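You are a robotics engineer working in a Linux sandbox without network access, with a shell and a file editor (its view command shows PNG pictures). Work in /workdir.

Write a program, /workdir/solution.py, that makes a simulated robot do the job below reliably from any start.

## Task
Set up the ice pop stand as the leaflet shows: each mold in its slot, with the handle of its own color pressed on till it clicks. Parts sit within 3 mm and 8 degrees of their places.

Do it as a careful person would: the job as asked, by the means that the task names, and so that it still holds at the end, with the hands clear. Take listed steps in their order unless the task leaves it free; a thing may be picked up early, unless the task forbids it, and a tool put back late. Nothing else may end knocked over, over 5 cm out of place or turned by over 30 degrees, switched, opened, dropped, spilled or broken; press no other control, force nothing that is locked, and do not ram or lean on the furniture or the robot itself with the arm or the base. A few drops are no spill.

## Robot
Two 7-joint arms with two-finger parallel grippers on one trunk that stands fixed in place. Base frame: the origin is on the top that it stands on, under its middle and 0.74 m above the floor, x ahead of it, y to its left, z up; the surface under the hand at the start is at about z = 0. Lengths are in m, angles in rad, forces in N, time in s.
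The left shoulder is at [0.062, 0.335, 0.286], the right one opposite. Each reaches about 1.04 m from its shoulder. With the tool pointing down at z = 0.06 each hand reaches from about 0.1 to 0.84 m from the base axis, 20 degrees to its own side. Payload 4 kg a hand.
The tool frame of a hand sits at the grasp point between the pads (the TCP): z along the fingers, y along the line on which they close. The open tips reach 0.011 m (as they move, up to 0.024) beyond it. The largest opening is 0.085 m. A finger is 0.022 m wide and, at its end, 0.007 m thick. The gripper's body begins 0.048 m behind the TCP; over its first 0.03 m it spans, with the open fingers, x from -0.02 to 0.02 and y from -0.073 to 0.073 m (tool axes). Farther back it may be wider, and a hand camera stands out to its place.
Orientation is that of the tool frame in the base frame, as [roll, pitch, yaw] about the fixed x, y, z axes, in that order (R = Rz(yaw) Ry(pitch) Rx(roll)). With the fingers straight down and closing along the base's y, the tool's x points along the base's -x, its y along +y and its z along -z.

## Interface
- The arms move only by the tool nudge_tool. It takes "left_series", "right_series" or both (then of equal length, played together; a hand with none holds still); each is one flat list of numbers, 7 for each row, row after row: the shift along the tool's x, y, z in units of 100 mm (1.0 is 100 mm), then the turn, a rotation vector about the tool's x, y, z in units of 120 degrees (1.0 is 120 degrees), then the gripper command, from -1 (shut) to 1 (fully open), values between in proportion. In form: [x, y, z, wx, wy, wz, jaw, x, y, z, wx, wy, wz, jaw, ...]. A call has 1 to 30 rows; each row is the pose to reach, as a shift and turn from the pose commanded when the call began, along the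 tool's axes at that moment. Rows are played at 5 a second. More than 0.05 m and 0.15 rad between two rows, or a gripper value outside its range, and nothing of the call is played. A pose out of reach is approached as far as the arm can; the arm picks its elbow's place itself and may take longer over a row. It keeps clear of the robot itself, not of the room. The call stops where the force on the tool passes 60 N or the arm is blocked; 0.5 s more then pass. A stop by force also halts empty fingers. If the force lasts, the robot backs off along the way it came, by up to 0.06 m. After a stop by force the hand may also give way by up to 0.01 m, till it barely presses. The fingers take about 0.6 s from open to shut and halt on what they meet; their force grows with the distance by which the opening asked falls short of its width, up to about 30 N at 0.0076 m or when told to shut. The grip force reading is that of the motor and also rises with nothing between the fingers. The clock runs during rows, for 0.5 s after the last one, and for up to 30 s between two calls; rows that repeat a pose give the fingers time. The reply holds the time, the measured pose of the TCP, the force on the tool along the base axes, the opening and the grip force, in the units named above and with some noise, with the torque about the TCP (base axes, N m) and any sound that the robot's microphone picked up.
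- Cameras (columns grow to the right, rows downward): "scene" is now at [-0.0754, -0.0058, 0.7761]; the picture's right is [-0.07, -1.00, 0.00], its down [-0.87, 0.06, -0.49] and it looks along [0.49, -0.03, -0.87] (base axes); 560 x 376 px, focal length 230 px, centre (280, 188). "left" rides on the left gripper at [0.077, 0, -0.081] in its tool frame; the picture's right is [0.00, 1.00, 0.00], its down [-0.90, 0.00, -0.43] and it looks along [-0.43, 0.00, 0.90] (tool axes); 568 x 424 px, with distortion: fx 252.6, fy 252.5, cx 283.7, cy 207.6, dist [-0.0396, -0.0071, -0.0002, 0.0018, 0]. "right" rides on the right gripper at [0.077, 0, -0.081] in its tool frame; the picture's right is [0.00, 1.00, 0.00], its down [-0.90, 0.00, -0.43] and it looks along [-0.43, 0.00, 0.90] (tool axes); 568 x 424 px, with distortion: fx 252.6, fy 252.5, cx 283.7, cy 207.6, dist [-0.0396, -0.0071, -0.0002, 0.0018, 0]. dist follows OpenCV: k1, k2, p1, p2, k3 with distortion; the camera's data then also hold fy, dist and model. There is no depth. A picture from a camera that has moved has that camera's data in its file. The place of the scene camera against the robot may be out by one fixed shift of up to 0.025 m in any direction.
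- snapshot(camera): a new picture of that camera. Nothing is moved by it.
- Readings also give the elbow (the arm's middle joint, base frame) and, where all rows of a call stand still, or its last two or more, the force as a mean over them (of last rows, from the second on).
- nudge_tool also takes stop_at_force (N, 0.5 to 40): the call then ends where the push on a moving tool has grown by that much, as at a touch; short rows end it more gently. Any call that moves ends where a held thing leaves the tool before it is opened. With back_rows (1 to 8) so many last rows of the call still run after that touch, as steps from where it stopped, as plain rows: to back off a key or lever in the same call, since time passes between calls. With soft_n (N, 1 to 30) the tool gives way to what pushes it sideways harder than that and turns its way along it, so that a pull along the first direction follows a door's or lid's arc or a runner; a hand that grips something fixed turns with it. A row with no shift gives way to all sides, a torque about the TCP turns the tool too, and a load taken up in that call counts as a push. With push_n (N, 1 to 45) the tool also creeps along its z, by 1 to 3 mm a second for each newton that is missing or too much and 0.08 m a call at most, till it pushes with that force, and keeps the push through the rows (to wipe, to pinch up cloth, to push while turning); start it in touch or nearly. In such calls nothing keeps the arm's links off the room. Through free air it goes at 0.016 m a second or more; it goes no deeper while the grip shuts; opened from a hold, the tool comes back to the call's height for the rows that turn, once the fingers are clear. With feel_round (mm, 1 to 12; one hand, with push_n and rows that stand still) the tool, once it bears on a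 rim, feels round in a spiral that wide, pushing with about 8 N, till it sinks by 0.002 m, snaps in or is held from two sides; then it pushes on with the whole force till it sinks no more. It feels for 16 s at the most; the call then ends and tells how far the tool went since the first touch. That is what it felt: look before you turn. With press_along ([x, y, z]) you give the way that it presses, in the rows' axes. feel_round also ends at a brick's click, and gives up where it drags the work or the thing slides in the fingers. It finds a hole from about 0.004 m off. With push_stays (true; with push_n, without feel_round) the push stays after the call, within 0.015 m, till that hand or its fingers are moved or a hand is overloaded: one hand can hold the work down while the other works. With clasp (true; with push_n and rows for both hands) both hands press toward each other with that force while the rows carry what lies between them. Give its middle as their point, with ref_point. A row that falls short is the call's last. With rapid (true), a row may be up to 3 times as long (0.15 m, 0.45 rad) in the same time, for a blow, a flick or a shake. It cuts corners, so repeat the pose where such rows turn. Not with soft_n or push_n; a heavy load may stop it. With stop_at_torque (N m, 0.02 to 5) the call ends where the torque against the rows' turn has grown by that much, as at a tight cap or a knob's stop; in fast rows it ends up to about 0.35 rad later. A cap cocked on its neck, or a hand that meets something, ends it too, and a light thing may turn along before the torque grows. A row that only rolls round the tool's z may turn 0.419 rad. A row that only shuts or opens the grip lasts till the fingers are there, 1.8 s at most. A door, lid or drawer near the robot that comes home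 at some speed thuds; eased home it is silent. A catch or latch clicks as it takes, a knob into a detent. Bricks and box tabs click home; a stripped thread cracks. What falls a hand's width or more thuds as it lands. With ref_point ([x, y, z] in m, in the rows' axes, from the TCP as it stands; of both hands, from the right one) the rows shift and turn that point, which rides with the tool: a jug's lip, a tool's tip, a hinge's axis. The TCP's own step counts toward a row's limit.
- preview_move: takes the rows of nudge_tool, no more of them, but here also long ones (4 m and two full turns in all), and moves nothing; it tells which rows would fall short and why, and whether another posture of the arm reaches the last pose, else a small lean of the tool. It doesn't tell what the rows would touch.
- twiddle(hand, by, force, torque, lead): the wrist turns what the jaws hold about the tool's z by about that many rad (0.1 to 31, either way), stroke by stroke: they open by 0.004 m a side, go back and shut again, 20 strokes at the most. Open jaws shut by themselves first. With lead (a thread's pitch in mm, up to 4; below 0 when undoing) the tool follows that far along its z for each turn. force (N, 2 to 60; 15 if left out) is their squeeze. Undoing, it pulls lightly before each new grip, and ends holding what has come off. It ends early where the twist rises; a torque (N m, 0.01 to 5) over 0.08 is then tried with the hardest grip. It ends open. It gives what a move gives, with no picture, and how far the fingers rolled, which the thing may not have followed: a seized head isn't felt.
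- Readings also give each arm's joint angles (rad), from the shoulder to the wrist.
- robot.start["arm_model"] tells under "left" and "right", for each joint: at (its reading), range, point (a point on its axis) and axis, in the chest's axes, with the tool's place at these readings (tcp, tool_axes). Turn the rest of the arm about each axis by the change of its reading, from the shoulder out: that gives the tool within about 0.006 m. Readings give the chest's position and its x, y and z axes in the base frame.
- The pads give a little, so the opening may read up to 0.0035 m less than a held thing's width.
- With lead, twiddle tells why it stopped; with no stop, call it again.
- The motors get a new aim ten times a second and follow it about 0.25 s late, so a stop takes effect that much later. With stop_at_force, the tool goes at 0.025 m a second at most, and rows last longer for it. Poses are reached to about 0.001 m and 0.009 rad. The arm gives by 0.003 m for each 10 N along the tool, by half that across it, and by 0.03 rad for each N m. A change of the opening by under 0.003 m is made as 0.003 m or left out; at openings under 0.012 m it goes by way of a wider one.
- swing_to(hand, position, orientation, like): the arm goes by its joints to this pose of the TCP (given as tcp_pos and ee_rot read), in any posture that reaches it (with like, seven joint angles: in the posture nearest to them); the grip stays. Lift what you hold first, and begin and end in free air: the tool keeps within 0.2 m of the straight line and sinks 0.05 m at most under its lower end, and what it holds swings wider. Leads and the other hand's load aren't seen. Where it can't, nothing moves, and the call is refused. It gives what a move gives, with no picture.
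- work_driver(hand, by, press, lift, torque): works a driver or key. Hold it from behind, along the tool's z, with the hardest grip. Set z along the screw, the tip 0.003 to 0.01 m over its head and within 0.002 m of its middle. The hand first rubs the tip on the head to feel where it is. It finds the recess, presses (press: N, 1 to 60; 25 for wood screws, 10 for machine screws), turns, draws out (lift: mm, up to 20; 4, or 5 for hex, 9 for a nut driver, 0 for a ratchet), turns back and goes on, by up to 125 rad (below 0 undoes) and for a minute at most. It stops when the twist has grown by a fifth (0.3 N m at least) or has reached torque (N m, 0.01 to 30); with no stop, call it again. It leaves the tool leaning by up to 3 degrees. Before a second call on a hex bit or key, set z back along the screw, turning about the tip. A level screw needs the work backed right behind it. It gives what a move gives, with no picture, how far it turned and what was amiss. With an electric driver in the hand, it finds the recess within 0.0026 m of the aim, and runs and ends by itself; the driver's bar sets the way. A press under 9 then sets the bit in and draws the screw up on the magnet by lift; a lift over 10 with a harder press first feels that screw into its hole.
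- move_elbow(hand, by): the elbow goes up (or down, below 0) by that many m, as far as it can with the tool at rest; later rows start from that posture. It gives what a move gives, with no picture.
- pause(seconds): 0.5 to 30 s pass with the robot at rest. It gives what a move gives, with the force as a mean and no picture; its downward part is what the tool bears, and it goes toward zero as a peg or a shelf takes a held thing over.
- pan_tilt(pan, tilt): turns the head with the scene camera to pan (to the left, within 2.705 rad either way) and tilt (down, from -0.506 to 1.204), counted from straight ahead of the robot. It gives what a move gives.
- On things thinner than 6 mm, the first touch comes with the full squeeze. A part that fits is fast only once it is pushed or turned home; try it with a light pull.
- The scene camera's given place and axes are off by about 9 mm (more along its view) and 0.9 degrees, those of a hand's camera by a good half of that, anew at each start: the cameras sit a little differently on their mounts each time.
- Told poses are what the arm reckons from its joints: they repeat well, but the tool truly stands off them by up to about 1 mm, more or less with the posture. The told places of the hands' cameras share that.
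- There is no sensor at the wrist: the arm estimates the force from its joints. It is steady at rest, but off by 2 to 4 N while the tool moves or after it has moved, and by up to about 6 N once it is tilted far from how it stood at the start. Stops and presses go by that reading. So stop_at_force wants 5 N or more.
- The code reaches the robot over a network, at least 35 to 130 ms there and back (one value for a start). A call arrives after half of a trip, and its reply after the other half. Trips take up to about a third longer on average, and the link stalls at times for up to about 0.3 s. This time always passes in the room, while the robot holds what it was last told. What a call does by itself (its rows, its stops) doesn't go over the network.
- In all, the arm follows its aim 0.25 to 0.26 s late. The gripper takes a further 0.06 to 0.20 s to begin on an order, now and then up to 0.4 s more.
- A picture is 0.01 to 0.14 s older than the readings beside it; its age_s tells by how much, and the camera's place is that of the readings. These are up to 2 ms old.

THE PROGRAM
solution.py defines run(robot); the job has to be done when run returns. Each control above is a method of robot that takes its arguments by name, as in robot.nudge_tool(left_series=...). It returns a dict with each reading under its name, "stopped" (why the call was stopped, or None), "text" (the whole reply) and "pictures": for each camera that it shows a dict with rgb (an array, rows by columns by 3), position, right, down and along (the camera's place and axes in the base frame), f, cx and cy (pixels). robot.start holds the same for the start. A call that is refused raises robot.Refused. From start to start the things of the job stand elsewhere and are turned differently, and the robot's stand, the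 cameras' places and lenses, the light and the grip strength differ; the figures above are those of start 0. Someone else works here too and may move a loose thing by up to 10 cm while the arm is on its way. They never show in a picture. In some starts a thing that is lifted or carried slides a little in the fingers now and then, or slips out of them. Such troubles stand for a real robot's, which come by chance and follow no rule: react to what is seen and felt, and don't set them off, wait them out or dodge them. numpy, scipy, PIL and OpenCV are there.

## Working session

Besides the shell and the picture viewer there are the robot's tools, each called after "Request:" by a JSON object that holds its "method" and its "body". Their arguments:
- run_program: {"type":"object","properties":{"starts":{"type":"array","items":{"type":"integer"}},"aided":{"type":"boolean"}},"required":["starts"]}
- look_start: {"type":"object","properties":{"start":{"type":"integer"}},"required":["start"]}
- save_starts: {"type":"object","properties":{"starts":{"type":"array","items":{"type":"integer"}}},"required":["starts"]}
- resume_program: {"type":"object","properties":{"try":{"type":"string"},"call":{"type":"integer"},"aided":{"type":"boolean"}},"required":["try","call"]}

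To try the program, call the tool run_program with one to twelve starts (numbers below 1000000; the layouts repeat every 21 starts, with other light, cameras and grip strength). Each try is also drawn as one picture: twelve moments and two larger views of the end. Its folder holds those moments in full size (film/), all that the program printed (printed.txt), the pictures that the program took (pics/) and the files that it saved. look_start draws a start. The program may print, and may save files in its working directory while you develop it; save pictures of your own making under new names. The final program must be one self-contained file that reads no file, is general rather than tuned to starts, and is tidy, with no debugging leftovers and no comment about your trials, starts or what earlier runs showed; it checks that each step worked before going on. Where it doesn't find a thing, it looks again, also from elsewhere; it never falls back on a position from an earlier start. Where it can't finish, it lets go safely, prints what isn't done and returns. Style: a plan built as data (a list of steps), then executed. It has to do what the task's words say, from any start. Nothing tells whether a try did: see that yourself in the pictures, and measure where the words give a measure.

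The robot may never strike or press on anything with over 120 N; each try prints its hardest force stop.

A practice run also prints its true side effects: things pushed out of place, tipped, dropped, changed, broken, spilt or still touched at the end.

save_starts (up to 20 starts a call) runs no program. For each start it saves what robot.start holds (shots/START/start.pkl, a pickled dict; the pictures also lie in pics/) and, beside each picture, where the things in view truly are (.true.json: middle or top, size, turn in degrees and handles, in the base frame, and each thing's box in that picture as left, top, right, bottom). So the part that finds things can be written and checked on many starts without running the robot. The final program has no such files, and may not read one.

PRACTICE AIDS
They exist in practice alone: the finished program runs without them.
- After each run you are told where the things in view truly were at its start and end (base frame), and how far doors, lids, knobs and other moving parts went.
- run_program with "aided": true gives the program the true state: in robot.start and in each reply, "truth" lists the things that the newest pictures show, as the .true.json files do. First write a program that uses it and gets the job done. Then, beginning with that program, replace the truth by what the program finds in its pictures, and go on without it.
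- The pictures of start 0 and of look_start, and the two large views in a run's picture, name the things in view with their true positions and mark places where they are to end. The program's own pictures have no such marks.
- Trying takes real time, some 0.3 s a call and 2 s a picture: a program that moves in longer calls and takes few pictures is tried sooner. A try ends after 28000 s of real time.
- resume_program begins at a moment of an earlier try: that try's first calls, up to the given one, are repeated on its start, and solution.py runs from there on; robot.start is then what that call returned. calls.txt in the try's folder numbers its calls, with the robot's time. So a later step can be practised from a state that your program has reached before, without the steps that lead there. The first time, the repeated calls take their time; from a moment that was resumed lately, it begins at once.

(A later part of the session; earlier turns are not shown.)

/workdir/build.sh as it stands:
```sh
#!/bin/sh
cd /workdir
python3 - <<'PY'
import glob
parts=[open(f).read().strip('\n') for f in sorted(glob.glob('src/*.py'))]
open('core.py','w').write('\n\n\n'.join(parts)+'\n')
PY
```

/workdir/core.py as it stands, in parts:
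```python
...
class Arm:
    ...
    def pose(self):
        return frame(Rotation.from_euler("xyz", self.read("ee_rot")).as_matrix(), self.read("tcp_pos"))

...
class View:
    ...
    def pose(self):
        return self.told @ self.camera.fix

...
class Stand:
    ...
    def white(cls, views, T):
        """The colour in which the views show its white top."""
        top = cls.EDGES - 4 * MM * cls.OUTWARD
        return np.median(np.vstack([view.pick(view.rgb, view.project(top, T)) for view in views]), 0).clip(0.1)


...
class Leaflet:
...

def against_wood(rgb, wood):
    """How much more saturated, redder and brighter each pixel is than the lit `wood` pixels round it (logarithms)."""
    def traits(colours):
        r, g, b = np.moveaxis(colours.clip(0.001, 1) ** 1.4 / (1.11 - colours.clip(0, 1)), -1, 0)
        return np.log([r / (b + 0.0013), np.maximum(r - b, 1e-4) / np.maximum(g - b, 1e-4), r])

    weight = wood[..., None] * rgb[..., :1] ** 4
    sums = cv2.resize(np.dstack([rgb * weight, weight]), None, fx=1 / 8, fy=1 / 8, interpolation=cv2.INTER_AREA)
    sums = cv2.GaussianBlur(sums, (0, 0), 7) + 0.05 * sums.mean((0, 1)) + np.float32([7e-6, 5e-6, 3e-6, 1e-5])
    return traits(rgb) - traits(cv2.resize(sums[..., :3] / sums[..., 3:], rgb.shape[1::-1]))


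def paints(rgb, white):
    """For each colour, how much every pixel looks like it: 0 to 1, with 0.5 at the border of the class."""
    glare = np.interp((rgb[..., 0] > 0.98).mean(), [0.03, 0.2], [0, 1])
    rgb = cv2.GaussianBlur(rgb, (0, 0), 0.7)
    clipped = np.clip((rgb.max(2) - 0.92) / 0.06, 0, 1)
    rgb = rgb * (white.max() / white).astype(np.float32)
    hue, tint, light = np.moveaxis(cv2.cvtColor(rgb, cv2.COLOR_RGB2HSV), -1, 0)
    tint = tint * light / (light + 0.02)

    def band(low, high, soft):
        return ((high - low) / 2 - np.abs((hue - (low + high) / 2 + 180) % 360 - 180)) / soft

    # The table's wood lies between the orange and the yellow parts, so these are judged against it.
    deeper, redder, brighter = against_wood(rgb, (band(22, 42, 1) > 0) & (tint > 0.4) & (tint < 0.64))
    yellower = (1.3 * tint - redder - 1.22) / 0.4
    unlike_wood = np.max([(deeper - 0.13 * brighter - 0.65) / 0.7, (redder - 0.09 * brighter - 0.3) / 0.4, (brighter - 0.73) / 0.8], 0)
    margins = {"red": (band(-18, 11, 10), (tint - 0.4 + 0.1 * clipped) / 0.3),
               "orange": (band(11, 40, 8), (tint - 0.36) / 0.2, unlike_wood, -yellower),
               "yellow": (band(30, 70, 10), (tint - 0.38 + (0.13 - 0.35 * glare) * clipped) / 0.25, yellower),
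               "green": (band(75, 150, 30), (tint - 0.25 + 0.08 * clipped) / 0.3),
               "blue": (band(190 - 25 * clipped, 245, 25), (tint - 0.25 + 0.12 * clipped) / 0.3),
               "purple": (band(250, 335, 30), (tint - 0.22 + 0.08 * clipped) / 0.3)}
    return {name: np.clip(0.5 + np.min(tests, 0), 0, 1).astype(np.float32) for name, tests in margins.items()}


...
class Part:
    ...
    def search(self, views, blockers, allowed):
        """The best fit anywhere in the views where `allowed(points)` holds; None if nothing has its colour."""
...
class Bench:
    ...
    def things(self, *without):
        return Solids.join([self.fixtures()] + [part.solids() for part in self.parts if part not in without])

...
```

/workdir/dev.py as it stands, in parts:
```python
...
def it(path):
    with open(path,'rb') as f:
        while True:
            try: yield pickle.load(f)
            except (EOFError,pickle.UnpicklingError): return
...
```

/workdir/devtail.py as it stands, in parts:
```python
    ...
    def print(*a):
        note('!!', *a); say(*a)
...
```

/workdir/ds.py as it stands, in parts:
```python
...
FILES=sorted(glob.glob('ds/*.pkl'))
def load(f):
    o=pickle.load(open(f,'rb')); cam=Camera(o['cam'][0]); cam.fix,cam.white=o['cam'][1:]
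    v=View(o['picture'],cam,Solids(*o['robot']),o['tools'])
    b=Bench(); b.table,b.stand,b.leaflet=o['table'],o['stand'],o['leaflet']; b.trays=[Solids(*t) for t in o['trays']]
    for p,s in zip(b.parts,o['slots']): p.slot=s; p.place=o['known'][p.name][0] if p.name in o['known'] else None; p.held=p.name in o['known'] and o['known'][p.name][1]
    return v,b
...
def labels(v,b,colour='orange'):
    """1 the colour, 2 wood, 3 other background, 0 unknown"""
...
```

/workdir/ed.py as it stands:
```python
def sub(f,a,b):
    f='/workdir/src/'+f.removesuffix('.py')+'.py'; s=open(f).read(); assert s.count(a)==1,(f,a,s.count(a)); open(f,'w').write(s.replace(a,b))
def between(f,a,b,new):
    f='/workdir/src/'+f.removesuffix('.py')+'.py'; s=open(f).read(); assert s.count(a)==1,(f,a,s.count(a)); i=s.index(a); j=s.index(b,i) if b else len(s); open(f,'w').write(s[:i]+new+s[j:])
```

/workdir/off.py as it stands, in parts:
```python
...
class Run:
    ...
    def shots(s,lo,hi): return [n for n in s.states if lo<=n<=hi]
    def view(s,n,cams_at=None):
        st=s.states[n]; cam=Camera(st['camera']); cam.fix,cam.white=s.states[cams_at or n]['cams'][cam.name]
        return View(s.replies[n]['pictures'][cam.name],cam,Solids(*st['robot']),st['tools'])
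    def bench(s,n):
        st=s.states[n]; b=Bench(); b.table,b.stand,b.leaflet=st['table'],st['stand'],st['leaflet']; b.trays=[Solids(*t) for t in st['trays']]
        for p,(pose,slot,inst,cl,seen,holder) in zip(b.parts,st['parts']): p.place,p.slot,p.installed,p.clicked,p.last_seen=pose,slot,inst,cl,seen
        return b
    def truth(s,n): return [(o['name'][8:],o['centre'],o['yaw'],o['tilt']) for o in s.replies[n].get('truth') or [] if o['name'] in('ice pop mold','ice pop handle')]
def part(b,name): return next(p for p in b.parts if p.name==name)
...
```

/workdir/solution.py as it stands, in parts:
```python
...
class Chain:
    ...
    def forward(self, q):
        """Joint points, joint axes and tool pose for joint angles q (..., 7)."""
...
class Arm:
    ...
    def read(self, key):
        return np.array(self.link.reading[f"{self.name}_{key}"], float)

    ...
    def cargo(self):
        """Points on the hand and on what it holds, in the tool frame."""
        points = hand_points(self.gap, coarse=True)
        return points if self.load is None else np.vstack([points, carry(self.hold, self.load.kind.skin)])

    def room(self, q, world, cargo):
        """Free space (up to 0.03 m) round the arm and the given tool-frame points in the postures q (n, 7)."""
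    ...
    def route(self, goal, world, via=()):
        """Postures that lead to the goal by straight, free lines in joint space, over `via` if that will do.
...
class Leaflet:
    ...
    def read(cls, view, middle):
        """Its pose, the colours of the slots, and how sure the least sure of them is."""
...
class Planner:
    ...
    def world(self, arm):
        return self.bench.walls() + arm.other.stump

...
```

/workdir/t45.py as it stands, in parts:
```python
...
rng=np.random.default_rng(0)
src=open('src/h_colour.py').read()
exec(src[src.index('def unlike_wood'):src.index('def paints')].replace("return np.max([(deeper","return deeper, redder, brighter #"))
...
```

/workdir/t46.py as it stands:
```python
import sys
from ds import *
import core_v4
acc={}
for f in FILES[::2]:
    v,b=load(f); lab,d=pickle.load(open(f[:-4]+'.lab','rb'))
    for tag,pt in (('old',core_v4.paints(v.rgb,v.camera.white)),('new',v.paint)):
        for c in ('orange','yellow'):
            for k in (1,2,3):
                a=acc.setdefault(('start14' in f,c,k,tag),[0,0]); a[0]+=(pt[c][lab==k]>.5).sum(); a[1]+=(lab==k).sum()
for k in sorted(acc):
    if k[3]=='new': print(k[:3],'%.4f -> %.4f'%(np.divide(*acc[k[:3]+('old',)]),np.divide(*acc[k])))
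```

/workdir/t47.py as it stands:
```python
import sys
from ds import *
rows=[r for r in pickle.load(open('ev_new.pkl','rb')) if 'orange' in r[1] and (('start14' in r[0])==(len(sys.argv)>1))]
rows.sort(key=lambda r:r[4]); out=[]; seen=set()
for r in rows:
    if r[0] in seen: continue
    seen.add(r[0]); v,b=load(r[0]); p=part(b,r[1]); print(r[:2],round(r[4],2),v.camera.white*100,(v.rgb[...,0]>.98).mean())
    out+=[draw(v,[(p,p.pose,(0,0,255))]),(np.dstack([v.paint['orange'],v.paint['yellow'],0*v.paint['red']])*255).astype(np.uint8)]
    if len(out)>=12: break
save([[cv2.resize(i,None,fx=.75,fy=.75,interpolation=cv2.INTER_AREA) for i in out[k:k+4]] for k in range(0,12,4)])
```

View /workdir/v/a.png

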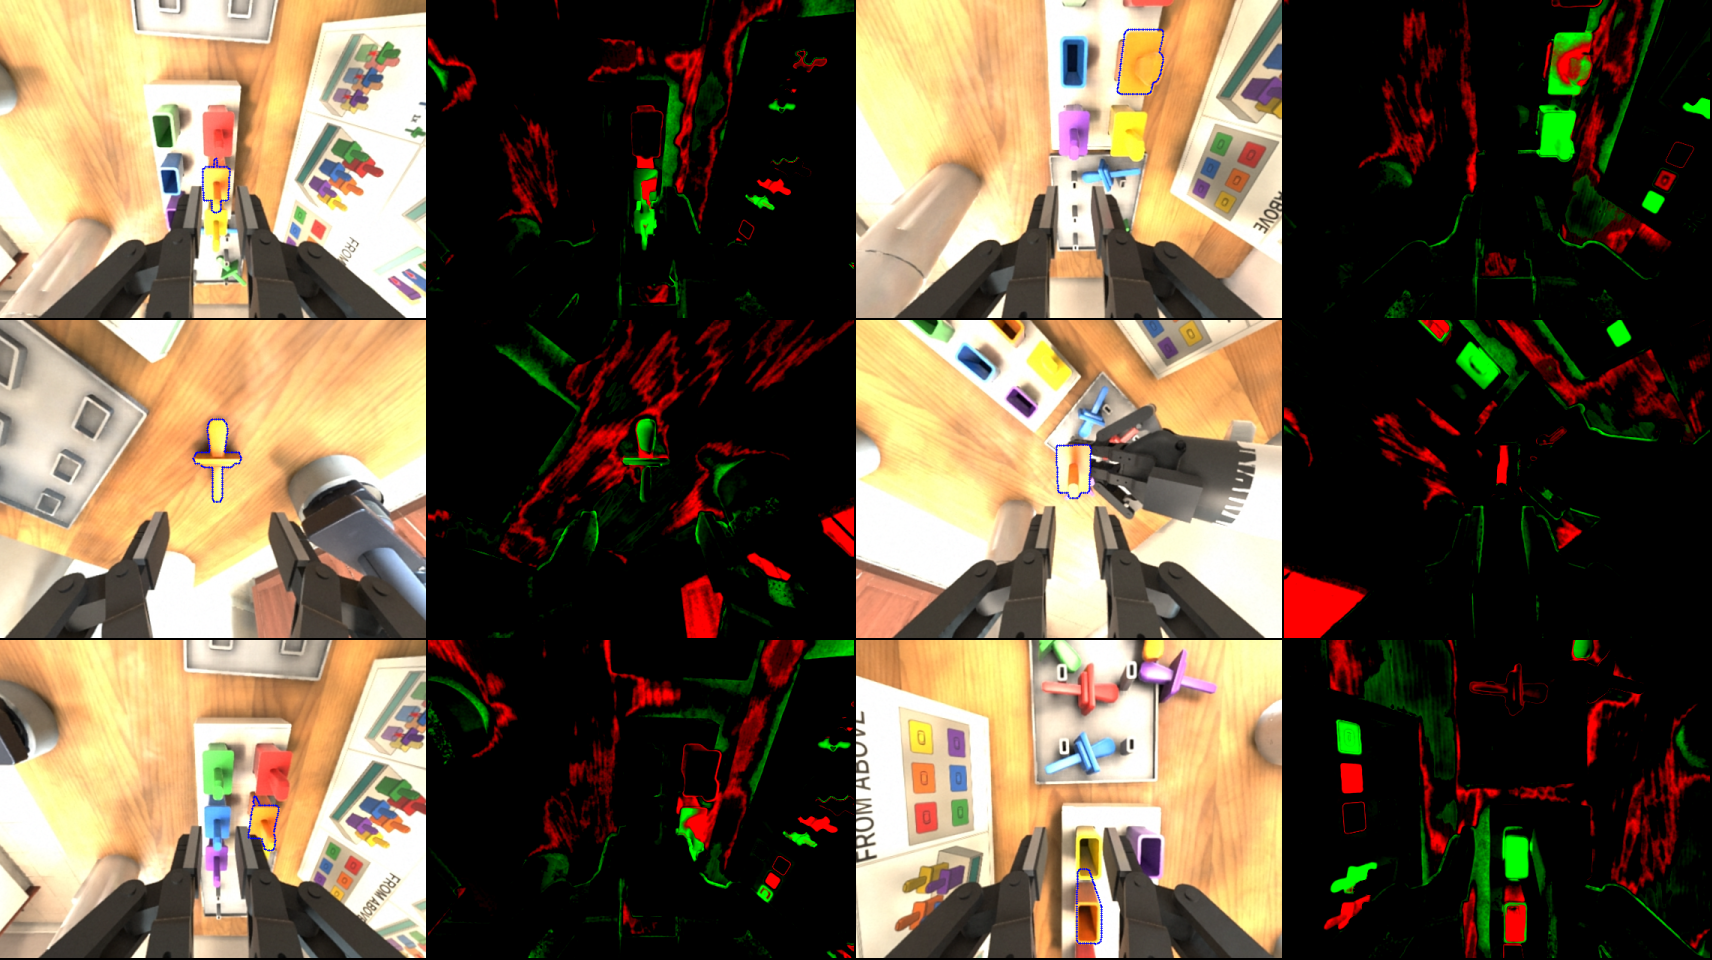

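```bash
cd /workdir && cat > t48.py <<'EOF'
from ds import *
from scipy.optimize import minimize
np.set_printoptions(precision=3)
rng=np.random.default_rng(0); X=[];Y=[]
for f in FILES:
    if 'start14' not in f: continue
    v,b=load(f)
    if v.camera.name!='left': continue
    lab,d=labels(v,b,'orange'); ly,dy=labels(v,b,'yellow'); lab[(ly==1)&(d>3)]=4
    rgb=cv2.GaussianBlur(v.rgb,(0,0),0.7)
    hue,tint,light=np.moveaxis(cv2.cvtColor(rgb,cv2.COLOR_RGB2HSV),-1,0); tint=tint*light/(light+.02)
    weight=((hue>22)&(hue<42)&(tint>.4)&(tint<.64))[...,None]*rgb[...,:1]**4
    sums = cv2.resize(np.dstack([rgb * weight, weight]), None, fx=1 / 8, fy=1 / 8, interpolation=cv2.INTER_AREA)
    sums = cv2.GaussianBlur(sums, (0, 0), 7) + 0.05 * sums.mean((0, 1)) + np.float32([7e-6, 5e-6, 3e-6, 1e-5])
    F=np.dstack([hue,tint,rgb,cv2.resize(sums[..., :3] / sums[..., 3:], rgb.shape[1::-1])])
    for k,c in ((1,1000),(2,1500),(3,200),(4,600)):
        px=np.argwhere(lab==k); px=px[rng.permutation(len(px))[:c]]; X.append(F[tuple(px.T)]); Y.append(np.full(len(px),k))
X,Y=map(np.concatenate,(X,Y)); hue,tint=X.T[:2]; rgb,W=X[:,2:5],X[:,5:]; clipped=np.clip((rgb.max(1)-.92)/.06,0,1)
def score(p):
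    c,top,ye,br,tt,dd=p
    def traits(colours):
        r, g, b = np.moveaxis(colours.clip(0.001, 1) ** 1.4 / (max(c,1.02) - colours.clip(0, 1)), -1, 0)
        return np.log([r / (b + 0.0013), np.maximum(r - b, 1e-4) / np.maximum(g - b, 1e-4), r])
    deeper,redder,brighter=traits(rgb)-traits(W)
    yellower=(1.3*tint-redder-1.22-ye*clipped)/.4
    un=np.max([(deeper-.13*brighter-.65+dd*clipped)/.7,(redder-.09*brighter-.3)/.4,(brighter-.73-br)/.8],0)
    return np.min([(40+top*clipped-hue)/8,(hue-11)/8,(tint-.36)/.2,un,-yellower],0),np.min([(hue-30)/10,(70-hue)/10,(tint-.38+tt*clipped)/.25,yellower],0)
def loss(p):
    o,y=(1/(1+np.exp(-np.clip(s*15,-30,30))) for s in score(p))
    return (1-o[Y==1]).mean()+8*o[Y==2].mean()+o[Y==4].mean()+(1-y[Y==4]).mean()+8*y[Y==2].mean()+y[Y==1].mean()
def rep(p):
    o,y=score(p); print(np.array(p),'orange',np.array([(o[Y==k]>0).mean() for k in (1,2,3,4)]),'yellow',np.array([(y[Y==k]>0).mean() for k in (1,2,3,4)]))
rep([1.11,0,0,0,-.22,0])
p=np.array([1.5,12,.5,0,-.1,0]); sc=np.array([.1,3,.1,.2,.05,.1]); rep(p)
r=minimize(lambda z:loss(p+z*sc),np.zeros(6),method='BFGS',options=dict(maxiter=40,eps=1e-2)); rep(p+r.x*sc)
for q in ([1.6,12,.3,0,-.1,0],[1.6,12,.3,0,0,0],[1.6,12,.4,0,0,0],[2,12,.3,0,0,0],[1.4,12,.4,0,0,0]): rep(q)
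EOF
python3 t48.py
```

```text
[ 1.11  0.    0.    0.   -0.22  0.  ] orange [0.573 0.072 0.    0.023] yellow [0.112 0.014 0.001 0.773]
[ 1.5 12.   0.5  0.  -0.1  0. ] orange [0.735 0.015 0.    0.104] yellow [0.053 0.    0.    0.719]
[ 2.886 11.015  0.194  0.011  0.015  0.288] orange [0.757 0.008 0.001 0.063] yellow [0.096 0.    0.    0.779]
[ 1.6 12.   0.3  0.  -0.1  0. ] orange [0.727 0.014 0.    0.073] yellow [0.091 0.    0.    0.778]
[ 1.6 12.   0.3  0.   0.   0. ] orange [0.727 0.014 0.    0.073] yellow [0.101 0.001 0.    0.803]
[ 1.6 12.   0.4  0.   0.   0. ] orange [0.733 0.014 0.    0.09 ] yellow [0.069 0.    0.    0.76 ]
[ 2.  12.   0.3  0.   0.   0. ] orange [0.725 0.011 0.001 0.077] yellow [0.076 0.    0.    0.761]
[ 1.4 12.   0.4  0.   0.   0. ] orange [0.733 0.018 0.    0.086] yellow [0.092 0.002 0.    0.803]
```

```bash
cd /workdir && python3 - <<'EOF'
from ed import *
sub('h_colour','''def against_wood(rgb, wood):
    """How much more saturated, redder and brighter each pixel is than the lit `wood` pixels round it (logarithms)."""
''','''def against_wood(rgb, wood, ceiling):
    """How much more saturated, redder and brighter each pixel is than the lit `wood` pixels round it.

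    These are logarithms of ratios, taken after undoing the camera's tone curve, which levels off at `ceiling`.
    """
''')
sub('h_colour','(1.11 - colours.clip(0, 1))','(ceiling - colours.clip(0, 1))')
sub('h_colour','''(tint < 0.64))
    yellower = (1.3 * tint - redder - 1.22) / 0.4''','''(tint < 0.64), 1.11 + 0.9 * glare)
    yellower = (1.3 * tint - redder - 1.22 - 0.3 * glare * clipped) / 0.4''')
sub('h_colour','band(11, 40, 8)','band(11, 40 + 12 * glare * clipped, 8)')
sub('h_colour','(0.13 - 0.35 * glare) * clipped','0.13 * (1 - glare) * clipped')
sub('h_colour','glare = np.interp((rgb[..., 0] > 0.98).mean(), [0.03, 0.2], [0, 1])','glare = float(np.interp((rgb[..., 0] > 0.98).mean(), [0.03, 0.2], [0, 1]))')
EOF
./build.sh; (python3 t46.py > o46.txt 2>&1 &); python3 t43.py new orange,yellow; sleep 10; cat o46.txt; python3 t47.py
```

```text
orange handle  held=0 n=144 share 0.92 <.6:   5 <.4:   3 dist 1.25 >2mm  22 ang 0.76 >4   0 bias -0.24 | s14 n=19 share 0.79 <.4: 2
orange handle  held=1 n=121 share 0.91 <.6:   3 <.4:   0 dist 0.80 >2mm   4 ang 0.90 >4   2 bias -0.18 | s14 n=10 share 0.76 <.4: 1
orange mold    held=0 n=195 share 0.93 <.6:   4 <.4:   1 dist 1.00 >2mm  15 ang 0.96 >4   0 bias -0.10 | s14 n=27 share 0.64 <.4: 6
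orange mold    held=1 n= 36 share 0.91 <.6:   0 <.4:   0 dist 1.28 >2mm   7 ang 1.01 >4   0 bias -0.47 | s14 n=1 share 0.82 <.4: 0
yellow handle  held=0 n=146 share 0.96 <.6:   1 <.4:   0 dist 1.22 >2mm  17 ang 0.85 >4   0 bias -0.02 | s14 n=11 share 0.95 <.4: 0
yellow handle  held=1 n= 56 share 0.94 <.6:   0 <.4:   0 dist 0.89 >2mm   0 ang 0.74 >4   0 bias -0.01 | s14 n=8 share 0.92 <.4: 0
yellow mold    held=0 n=138 share 0.90 <.6:   6 <.4:   1 dist 0.84 >2mm   3 ang 0.90 >4   0 bias -0.17 | s14 n=14 share 0.86 <.4: 0
yellow mold    held=1 n=  5 share 0.94 <.6:   0 <.4:   0 dist 0.89 >2mm   0 ang 0.90 >4   0 bias -0.48 | s14 n=0 share 0.00 <.4: 0
(False, 'orange', 1) 0.8578 -> 0.9328
(False, 'orange', 2) 0.0000 -> 0.0004
(False, 'orange', 3) 0.0000 -> 0.0003
(False, 'yellow', 1) 0.0004 -> 0.0003
(False, 'yellow', 2) 0.0000 -> 0.0003
(False, 'yellow', 3) 0.0001 -> 0.0005
(True, 'orange', 1) 0.7723 -> 0.8760
(True, 'orange', 2) 0.0000 -> 0.0051
(True, 'orange', 3) 0.0000 -> 0.0004
(True, 'yellow', 1) 0.0813 -> 0.0269
(True, 'yellow', 2) 0.0000 -> 0.0001
(True, 'yellow', 3) 0.0000 -> 0.0000
('ds/016_start19_364.pkl', 'orange handle') 0.17 [97.6 92.9 87.5] 0.005730135530162105
('ds/016_start7_306.pkl', 'orange handle') 0.3 [96.1 94.1 88.2] 0.04918781557268137
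('ds/016_start7_476.pkl', 'orange handle') 0.32 [92.5 88.6 86.5] 0.03130813180972628
('ds/016_start0_308.pkl', 'orange mold') 0.36 [92.9 90.2 83.9] 0.0
('ds/015_start12_278.pkl', 'orange handle') 0.41 [86.7 86.7 78.8] 0.0
('ds/016_start8_231.pkl', 'orange mold') 0.47 [99.6 99.6 92.2] 0.05143004251926654
```

View /workdir/v/a.png

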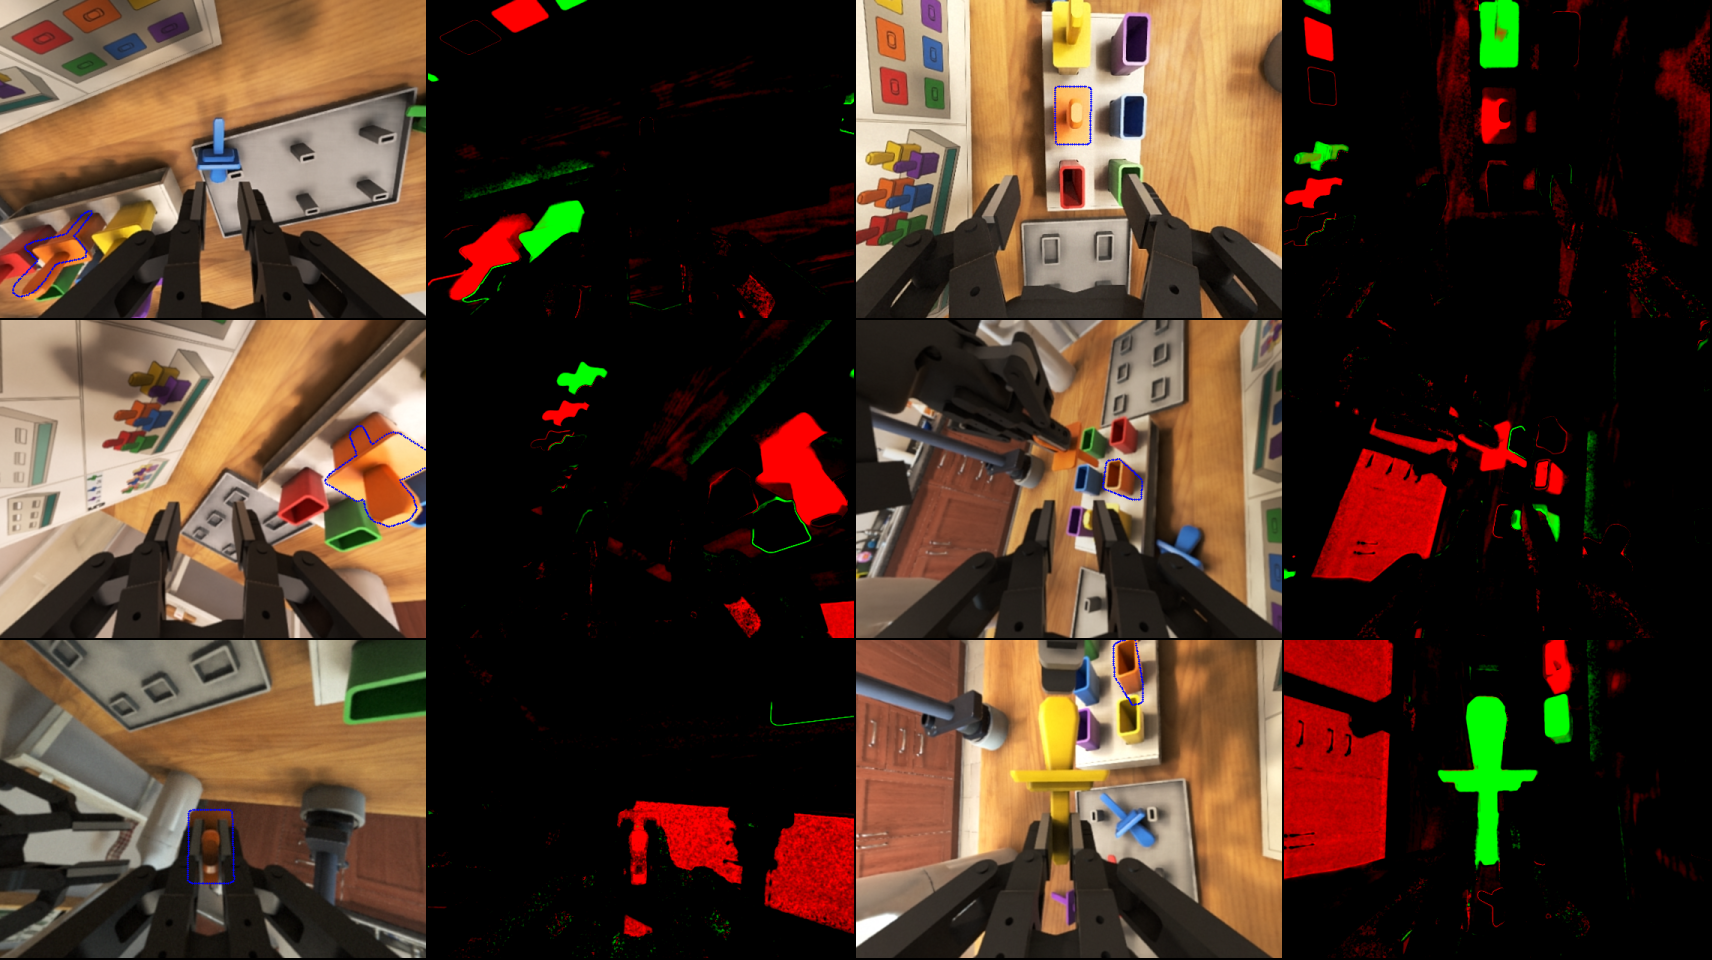

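```bash
cd /workdir && cat > t49.py <<'EOF'
from ds import *
for f,box in (('ds/016_start0_308.pkl',(60,200,170,330)),('ds/015_start12_278.pkl',(340,240,400,330)),('ds/015_start12_278.pkl',(480,260,560,400)),('ds/016_start8_231.pkl',(10,170,130,330)),('ds/016_start8_231.pkl',(10,10,130,60))):
    v,b=load(f); rgb=cv2.GaussianBlur(v.rgb,(0,0),.7)*(v.camera.white.max()/v.camera.white).astype(np.float32)
    h=cv2.cvtColor(rgb,cv2.COLOR_RGB2HSV)[box[1]:box[3],box[0]:box[2]].reshape(-1,3)
    print(np.percentile(h*[1,100,100],[10,50,90,98],axis=0).T.tolist().__repr__()[:0],np.percentile(h*[1,100,100],[10,50,90,98],axis=0).T.ravel())
X,Y,G,OLD,D=pickle.load(open('px3.pkl','rb'))
hue,tint,light=cv2.cvtColor(X[None,:,:3].copy(),cv2.COLOR_RGB2HSV)[0].T
for a in (.4,.5,.6,.7,.8): print(a,np.percentile(hue[(Y==1)&(tint>a)&(tint<a+.1)],[2,5,10,25,50]))
g=np.array([[((v.rgb[...,0]>.98)&(v.rgb[...,2]<.7)).mean(),'start14' in f and v.camera.name=='left'] for f in FILES[::3] for v in [load(f)[0]]])
print(np.percentile(g[g[:,1]==0,0],[50,90,99,100])*100,np.percentile(g[g[:,1]==1,0],[0,10,50,100])*100)
EOF
python3 t49.py
```

```text
 [12.4 13.2 14.9 26.5 23.6 56.4 59.  60.1 25.7 49.  56.1 59.3]
 [12.8 14.4 32.9 40.3 28.1 52.7 55.3 56.5  9.5 33.5 37.8 39.7]
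 [ 11.6  13.   40.1 343.9   7.1  52.2  54.5  55.9  23.3  40.8  46.7  61.8]
 [12.4 13.  18.6 20.5 27.  54.6 57.2 58.1 58.6 67.2 74.  77.9]
 [ 12.1  12.7  13.2 291.7  52.5  55.7  56.8  57.4  45.9  54.5  61.9  64.3]
0.4 [15.5 16.8 17.6 19.2 21.8]
0.5 [15.7 16.9 17.8 19.6 23.3]
0.6 [16.1 17.  18.1 19.7 23.5]
0.7 [17.3 18.4 19.2 20.9 23.8]
0.8 [17.6 18.9 19.7 21.  22.5]
[0.  0.4 3.2 5.2] [17.7 21.  28.1 35. ]
```

```bash
cd /workdir && python3 - <<'EOF'
from ed import *
sub('h_colour','glare = float(np.interp((rgb[..., 0] > 0.98).mean(), [0.03, 0.2], [0, 1]))','glare = float(np.interp(((rgb[..., 0] > 0.98) & (rgb[..., 2] < 0.7)).mean(), [0.03, 0.15], [0, 1]))')
sub('h_colour','band(11, 40 + 12 * glare * clipped, 8)','band(np.where(tint > 0.75, 11, 15.5), 40 + 12 * glare * clipped, 6)')
EOF
./build.sh; python3 t43.py new orange,yellow &
cat > t50.py <<'EOF'
import sys,time
from off import *
r=Run('016_start0',620)
for ns in ((350,352,354),(384,386,388),(443,445,447),(521,523,525),(551,553,555),(572,574,576)):
    ns=r.shots(ns[0]-3,ns[-1])[-3:]
    views=[r.view(n) for n in ns]; b=r.bench(ns[-1]); p=part(b,'orange handle'); t=time.time()
    f=p.search(views,b.things(p),b.on_table); print(ns,f.pose[:3,3]*1e3,f.pose[:3,2],round(f.support,2),f.hits,round(time.time()-t,1))
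print([t for t in r.truth(354) if t[1][0]<0.2])
EOF
python3 t50.py; wait
```

```text
[350, 352, 354] [151.7   9.5  19.2] [-0.6 -0.8 -0.3] 0.8 [ 88  96 116] 0.7
[384, 386, 388] [151.3  11.1  18.9] [-0.6 -0.8 -0.3] 0.87 [94 78  0] 0.6
[443, 445, 447] [150.9   9.8  19.2] [-0.6 -0.8 -0.3] 0.83 [ 71  80 112] 0.5
[521, 523, 525] [151.8   9.8  19.2] [-0.6 -0.8 -0.3] 0.77 [ 75  90 104] 0.8
[550, 553, 555] [150.1   8.3  19.9] [-0.5 -0.8 -0.3] 0.72 [ 91 105  26] 1.0
[571, 573, 576] [151.6   9.4  19.5] [-0.6 -0.8 -0.3] 0.85 [100 110 101] 0.6
[('handle', [0.15, 0.009, 0.019], 145.0, 108)]
orange handle  held=0 n=144 share 0.93 <.6:   3 <.4:   2 dist 1.26 >2mm  22 ang 0.76 >4   0 bias -0.26 | s14 n=19 share 0.80 <.4: 2
orange handle  held=1 n=121 share 0.92 <.6:   1 <.4:   0 dist 0.82 >2mm   4 ang 0.91 >4   2 bias -0.17 | s14 n=10 share 0.76 <.4: 1
orange mold    held=0 n=195 share 0.94 <.6:   3 <.4:   1 dist 0.99 >2mm  15 ang 0.93 >4   0 bias -0.12 | s14 n=27 share 0.65 <.4: 5
orange mold    held=1 n= 36 share 0.91 <.6:   0 <.4:   0 dist 1.27 >2mm   7 ang 0.99 >4   0 bias -0.46 | s14 n=1 share 0.82 <.4: 0
yellow handle  held=0 n=146 share 0.96 <.6:   1 <.4:   0 dist 1.23 >2mm  17 ang 0.85 >4   0 bias -0.03 | s14 n=11 share 0.95 <.4: 0
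yellow handle  held=1 n= 56 share 0.94 <.6:   0 <.4:   0 dist 0.89 >2mm   0 ang 0.73 >4   0 bias -0.03 | s14 n=8 share 0.92 <.4: 0
yellow mold    held=0 n=138 share 0.90 <.6:   6 <.4:   2 dist 0.84 >2mm   2 ang 0.89 >4   0 bias -0.20 | s14 n=14 share 0.86 <.4: 0
yellow mold    held=1 n=  5 share 0.94 <.6:   0 <.4:   0 dist 0.89 >2mm   0 ang 0.90 >4   0 bias -0.48 | s14 n=0 share 0.00 <.4: 0
```

```bash
cd /workdir && grep -h -B3 "no free route" runs/016_start{5,14,17}/notes.txt runs/015_*/notes.txt | cut -c1-170 | head -60
cat > t51.py <<'EOF'
"""Replays a run with its own program and dumps the state at each failed route."""
import sys,pickle,dev,numpy as np
np.set_printoptions(precision=2,suppress=True,linewidth=200)
run=sys.argv[1]
src=open(f'runs/{run}/solution.py').read().split('import sys, time, traceback')[0]
G={'U':1}; exec(src,G); log=dev.it(f'runs/{run}/calls.pkl')
class R:
    class Refused(Exception): pass
    n=0
    def __init__(s): s.start=next(log)[2]
    def __getattr__(s,name):
        def call(**a):
            nm,args,r,_=next(log); assert nm==name,(s.n,nm,name)
            if isinstance(r,str): raise R.Refused(r)
            s.n+=1
            if s.n>int(sys.argv[2]): sys.exit()
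            return r
        return call
r=R(); route=G['Arm'].route; k=0
def hook(self,goal,world,via=()):
    global k
    try: return route(self,goal,world,via)
    except G['Trouble']:
        import traceback; c=self.cargo()
        print(r.n,self.name,[f.name for f in traceback.extract_stack()][-5:-1],'load',self.load and self.load.name,'room',self.room(np.array([self.q,goal]),world,c)*1e3,'via',len(via),'\n q',self.q,'\n g',goal,'\n',self.pose[:3,3],self.chain.forward(goal)[2][:3,3],'other',self.other.pose[:3,3],self.other.load,flush=True)
        pickle.dump(dict(run=run,name=self.name,q=self.q,goal=goal,world=(world.T,world.half,world.radius),cargo=c,reading={k:v for k,v in self.link.reading.items()},start=r.start),open(f'route_{run}_{k}.pkl','wb')); k+=1
        raise
G['Arm'].route=hook; G['print']=lambda *a:None
G['run'](r)
EOF
python3 t51.py 016_start0 331 & (python3 t51.py 016_start5 700; python3 t51.py 016_start17 700) > o51.txt 2>&1; wait; cat o51.txt
```

```text
[350 40]   press 22 stopped in row 8 ( [ 0.3 -1.1  1.   0.2  0.2 -0.3] [0.8 0.9 3.2] 1
[353 40]   seated orange handle [-0.3 -0.4  0.1 -0.7 -0.2 -0.2] 0.86 [63]
[353 43] pick red handle left 8.8 width 12 22 at [  0.   15.6 -61.1] tool z [ 0.2  0.3 -0.9] [ 322.1 -188.7   24.1]
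[355 46] !! press the back row's handles on: no free route for the left arm
[355 49] pick red handle left 10.3 width 12 22 at [  0.   15.6 -61.1] tool z [ 0.2  0.3 -0.9] [ 322.1 -188.7   24.1]
[357 52] !! press the back row's handles on: no free route for the left arm
--
[311 42] !! press the back row's handles on: the orange mold is not in its seat
[319 43]   measured orange handle [-0.2 -0.3  0.3  0.3  0.3  0.6] 0.69 [77 85 67] 10.0
[319 43] lay aside orange handle [ 138.3 -178.4   46.4]
[319 47] !! press the back row's handles on: no free route for the left arm
--
[417 55]   shut 12.0 12.0 33.1 [3.4 1.9 1.3]
[420 55]   hold green handle [-0.   0.5  0.1 -0.3  0.2  0. ] [191] [198] 12.0
[420 55] hand over at [ 370.5 -240.9  195.6] [-0.1  0.7 -0.7] [ 0.9 -0.2 -0.2] 0.0
[423 57] !! press the front row's handles on: no free route for the left arm
--
[229 26]   press 28 None [ 0.6 -0.8 -1.6  0.   0.3  0. ] [-3.8  4.4 25.4] 1
[232 27]   seated yellow handle [ 0.5 -0.3  0.3  0.1  0.3  0.6] 0.84 [72]
[232 27] pick orange handle left 6.8 width 54 64 at [-0.   9.7 -2.8] tool z [-0.  -0.4 -0.9] [ 179.2 -503.7   19.4]
[234 29] !! press the back row's handles on: no free route for the left arm
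[234 29] pick orange handle left 6.8 width 54 64 at [-0.   9.7 -2.8] tool z [-0.  -0.4 -0.9] [ 179.2 -503.7   19.4]
[236 31] !! press the back row's handles on: no free route for the left arm
[236 31] pick orange handle left 6.8 width 54 64 at [-0.   9.7 -2.8] tool z [-0.  -0.4 -0.9] [ 179.2 -503.7   19.4]
[238 33] !! press the back row's handles on: no free route for the left arm
[238 33] pick orange handle left 6.8 width 54 64 at [-0.   9.7 -2.8] tool z [-0.  -0.4 -0.9] [ 179.2 -503.7   19.4]
[240 35] !! press the back row's handles on: no free route for the left arm
[240 35] pick orange handle left 6.8 width 54 64 at [-0.   9.7 -2.8] tool z [-0.  -0.4 -0.9] [ 179.2 -503.7   19.4]
[242 37] !! press the back row's handles on: no free route for the left arm
[242 37] pick orange handle left 6.8 width 54 64 at [-0.   9.7 -2.8] tool z [-0.  -0.4 -0.9] [ 179.2 -503.7   19.4]
[244 39] !! press the back row's handles on: no free route for the left arm
[244 39] pick orange handle left 6.8 width 54 64 at [-0.   9.7 -2.8] tool z [-0.  -0.4 -0.9] [ 179.2 -503.7   19.4]
[246 41] !! press the back row's handles on: no free route for the left arm
[246 41] pick orange handle left 6.8 width 54 64 at [-0.   9.7 -2.8] tool z [-0.  -0.4 -0.9] [ 179.2 -503.7   19.4]
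[248 43] !! press the back row's handles on: no free route for the left arm
[248 43] pick orange handle left 6.8 width 54 64 at [-0.   9.7 -2.8] tool z [-0.  -0.4 -0.9] [ 179.2 -503.7   19.4]
[250 45] !! press the back row's handles on: no free route for the left arm
[250 45] pick orange handle left 6.8 width 54 64 at [-0.   9.7 -2.8] tool z [-0.  -0.4 -0.9] [ 179.2 -503.7   19.4]
[252 47] !! press the back row's handles on: no free route for the left arm
[252 47] pick orange handle left 6.8 width 54 64 at [-0.   9.7 -2.8] tool z [-0.  -0.4 -0.9] [ 179.2 -503.7   19.4]
[254 49] !! press the back row's handles on: no free route for the left arm
[254 49] pick orange handle left 6.8 width 54 64 at [-0.   9.7 -2.8] tool z [-0.  -0.4 -0.9] [ 179.2 -503.7   19.4]
[256 51] !! press the back row's handles on: no free route for the left arm
[256 51] pick orange handle left 6.8 width 54 64 at [-0.   9.7 -2.8] tool z [-0.  -0.4 -0.9] [ 179.2 -503.7   19.4]
[258 53] !! press the back row's handles on: no free route for the left arm
[258 53] pick orange handle left 6.8 width 54 64 at [-0.   9.7 -2.8] tool z [-0.  -0.4 -0.9] [ 179.2 -503.7   19.4]
[260 55] !! press the back row's handles on: no free route for the left arm
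[260 55] pick orange handle left 6.8 width 54 64 at [-0.   9.7 -2.8] tool z [-0.  -0.4 -0.9] [ 179.2 -503.7   19.4]
[262 57] !! press the back row's handles on: no free route for the left arm
[262 57] pick orange handle left 6.8 width 54 64 at [-0.   9.7 -2.8] tool z [-0.  -0.4 -0.9] [ 179.2 -503.7   19.4]
[264 59] !! press the back row's handles on: no free route for the left arm
--
[237 28]   press 20 stopped in row 8 ( [ 0.   0.3 -0.8  0.3  0.1 -0. ] [0.3 0.8 1.9] 1
[240 28]   seated yellow handle [ 0.7 -0.8  0.4  0.8 -0.2  0.1] 0.86 [64]
[240 31] pick orange handle left 6.7 width 54 64 at [ 0.  12.5 10.1] tool z [-0. -0. -1.] [ 238.8 -370.7   14.2]
[242 33] !! press the back row's handles on: no free route for the left arm
[242 34] pick orange handle left 6.7 width 54 64 at [ 0.  12.5 10.1] tool z [-0. -0. -1.] [ 238.8 -370.7   14.2]
[244 36] !! press the back row's handles on: no free route for the left arm
[244 37] pick orange handle left 6.7 width 54 64 at [ 0.  12.5 10.1] tool z [-0. -0. -1.] [ 238.8 -370.7   14.2]
[246 38] !! press the back row's handles on: no free route for the left arm
306 left ['attempt', 'fill', 'lay_aside', 'move'] load orange handle room [18.98 19.51] via 0 
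 q [0.95 0.51 0.02 1.46 0.   1.19 0.62] 
 g [ 2.24  0.86  0.48  1.65  0.7   1.16 -0.72] 
 [ 0.35 -0.07  0.22] [ 0.14 -0.14  0.18] other [ 0.42 -0.15  0.24] None
312 left ['attempt', 'fill', 'lay_aside', 'move'] load orange handle room [19.3  16.35] via 0 
 q [0.95 0.51 0.02 1.46 0.   1.19 0.62] 
 g [ 2.21  1.15  0.99  1.31 -0.02  1.66 -0.51] 
 [ 0.35 -0.07  0.22] [ 0.14 -0.06  0.18] other [ 0.4  -0.16  0.25] None
318 left ['attempt', 'fill', 'lay_aside', 'move'] load orange handle room [19.17 16.35] via 0 
 q [0.95 0.51 0.02 1.46 0.   1.19 0.62] 
 g [ 2.21  1.15  0.99  1.31 -0.02  1.66 -0.51] 
 [ 0.35 -0.07  0.22] [ 0.14 -0.06  0.18] other [ 0.41 -0.15  0.25] None
324 left ['attempt', 'fill', 'lay_aside', 'move'] load orange handle room [19.23 16.34] via 0 
 q [0.95 0.51 0.02 1.46 0.   1.19 0.62] 
 g [ 2.21  1.15  0.99  1.31 -0.02  1.66 -0.51] 
 [ 0.35 -0.07  0.22] [ 0.14 -0.06  0.18] other [ 0.4  -0.16  0.25] None
355 left ['fill', 'fetch', 'pick_up', 'move'] load None room [30. 20.] via 0 
 q [ 0.63  0.23 -0.06  1.87 -0.02  1.01  0.9 ] 
 g [1.34 1.17 0.01 0.42 0.3  1.84 0.84] 
 [0.34 0.09 0.23] [ 0.28 -0.25  0.16] other [ 0.34 -0.32  0.4 ] None
357 left ['fill', 'fetch', 'pick_up', 'move'] load None room [30. 20.] via 0 
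 q [ 0.63  0.23 -0.06  1.87 -0.02  1.01  0.9 ] 
 g [1.34 1.17 0.01 0.42 0.3  1.84 0.84] 
 [0.34 0.09 0.23] [ 0.28 -0.25  0.16] other [ 0.34 -0.32  0.4 ] None
423 left ['fill', 'deliver', 'hand_over', 'move'] load None room [30.   18.27] via 0 
 q [ 1.12  0.5   0.04  1.47 -0.03  1.15 -2.65] 
 g [2.53 1.39 1.38 1.82 0.08 0.49 0.59] 
 [ 0.28 -0.11  0.22] [ 0.24 -0.2   0.21] other [ 0.37 -0.24  0.2 ] <Part object at 0x7f85389c5a50>
```

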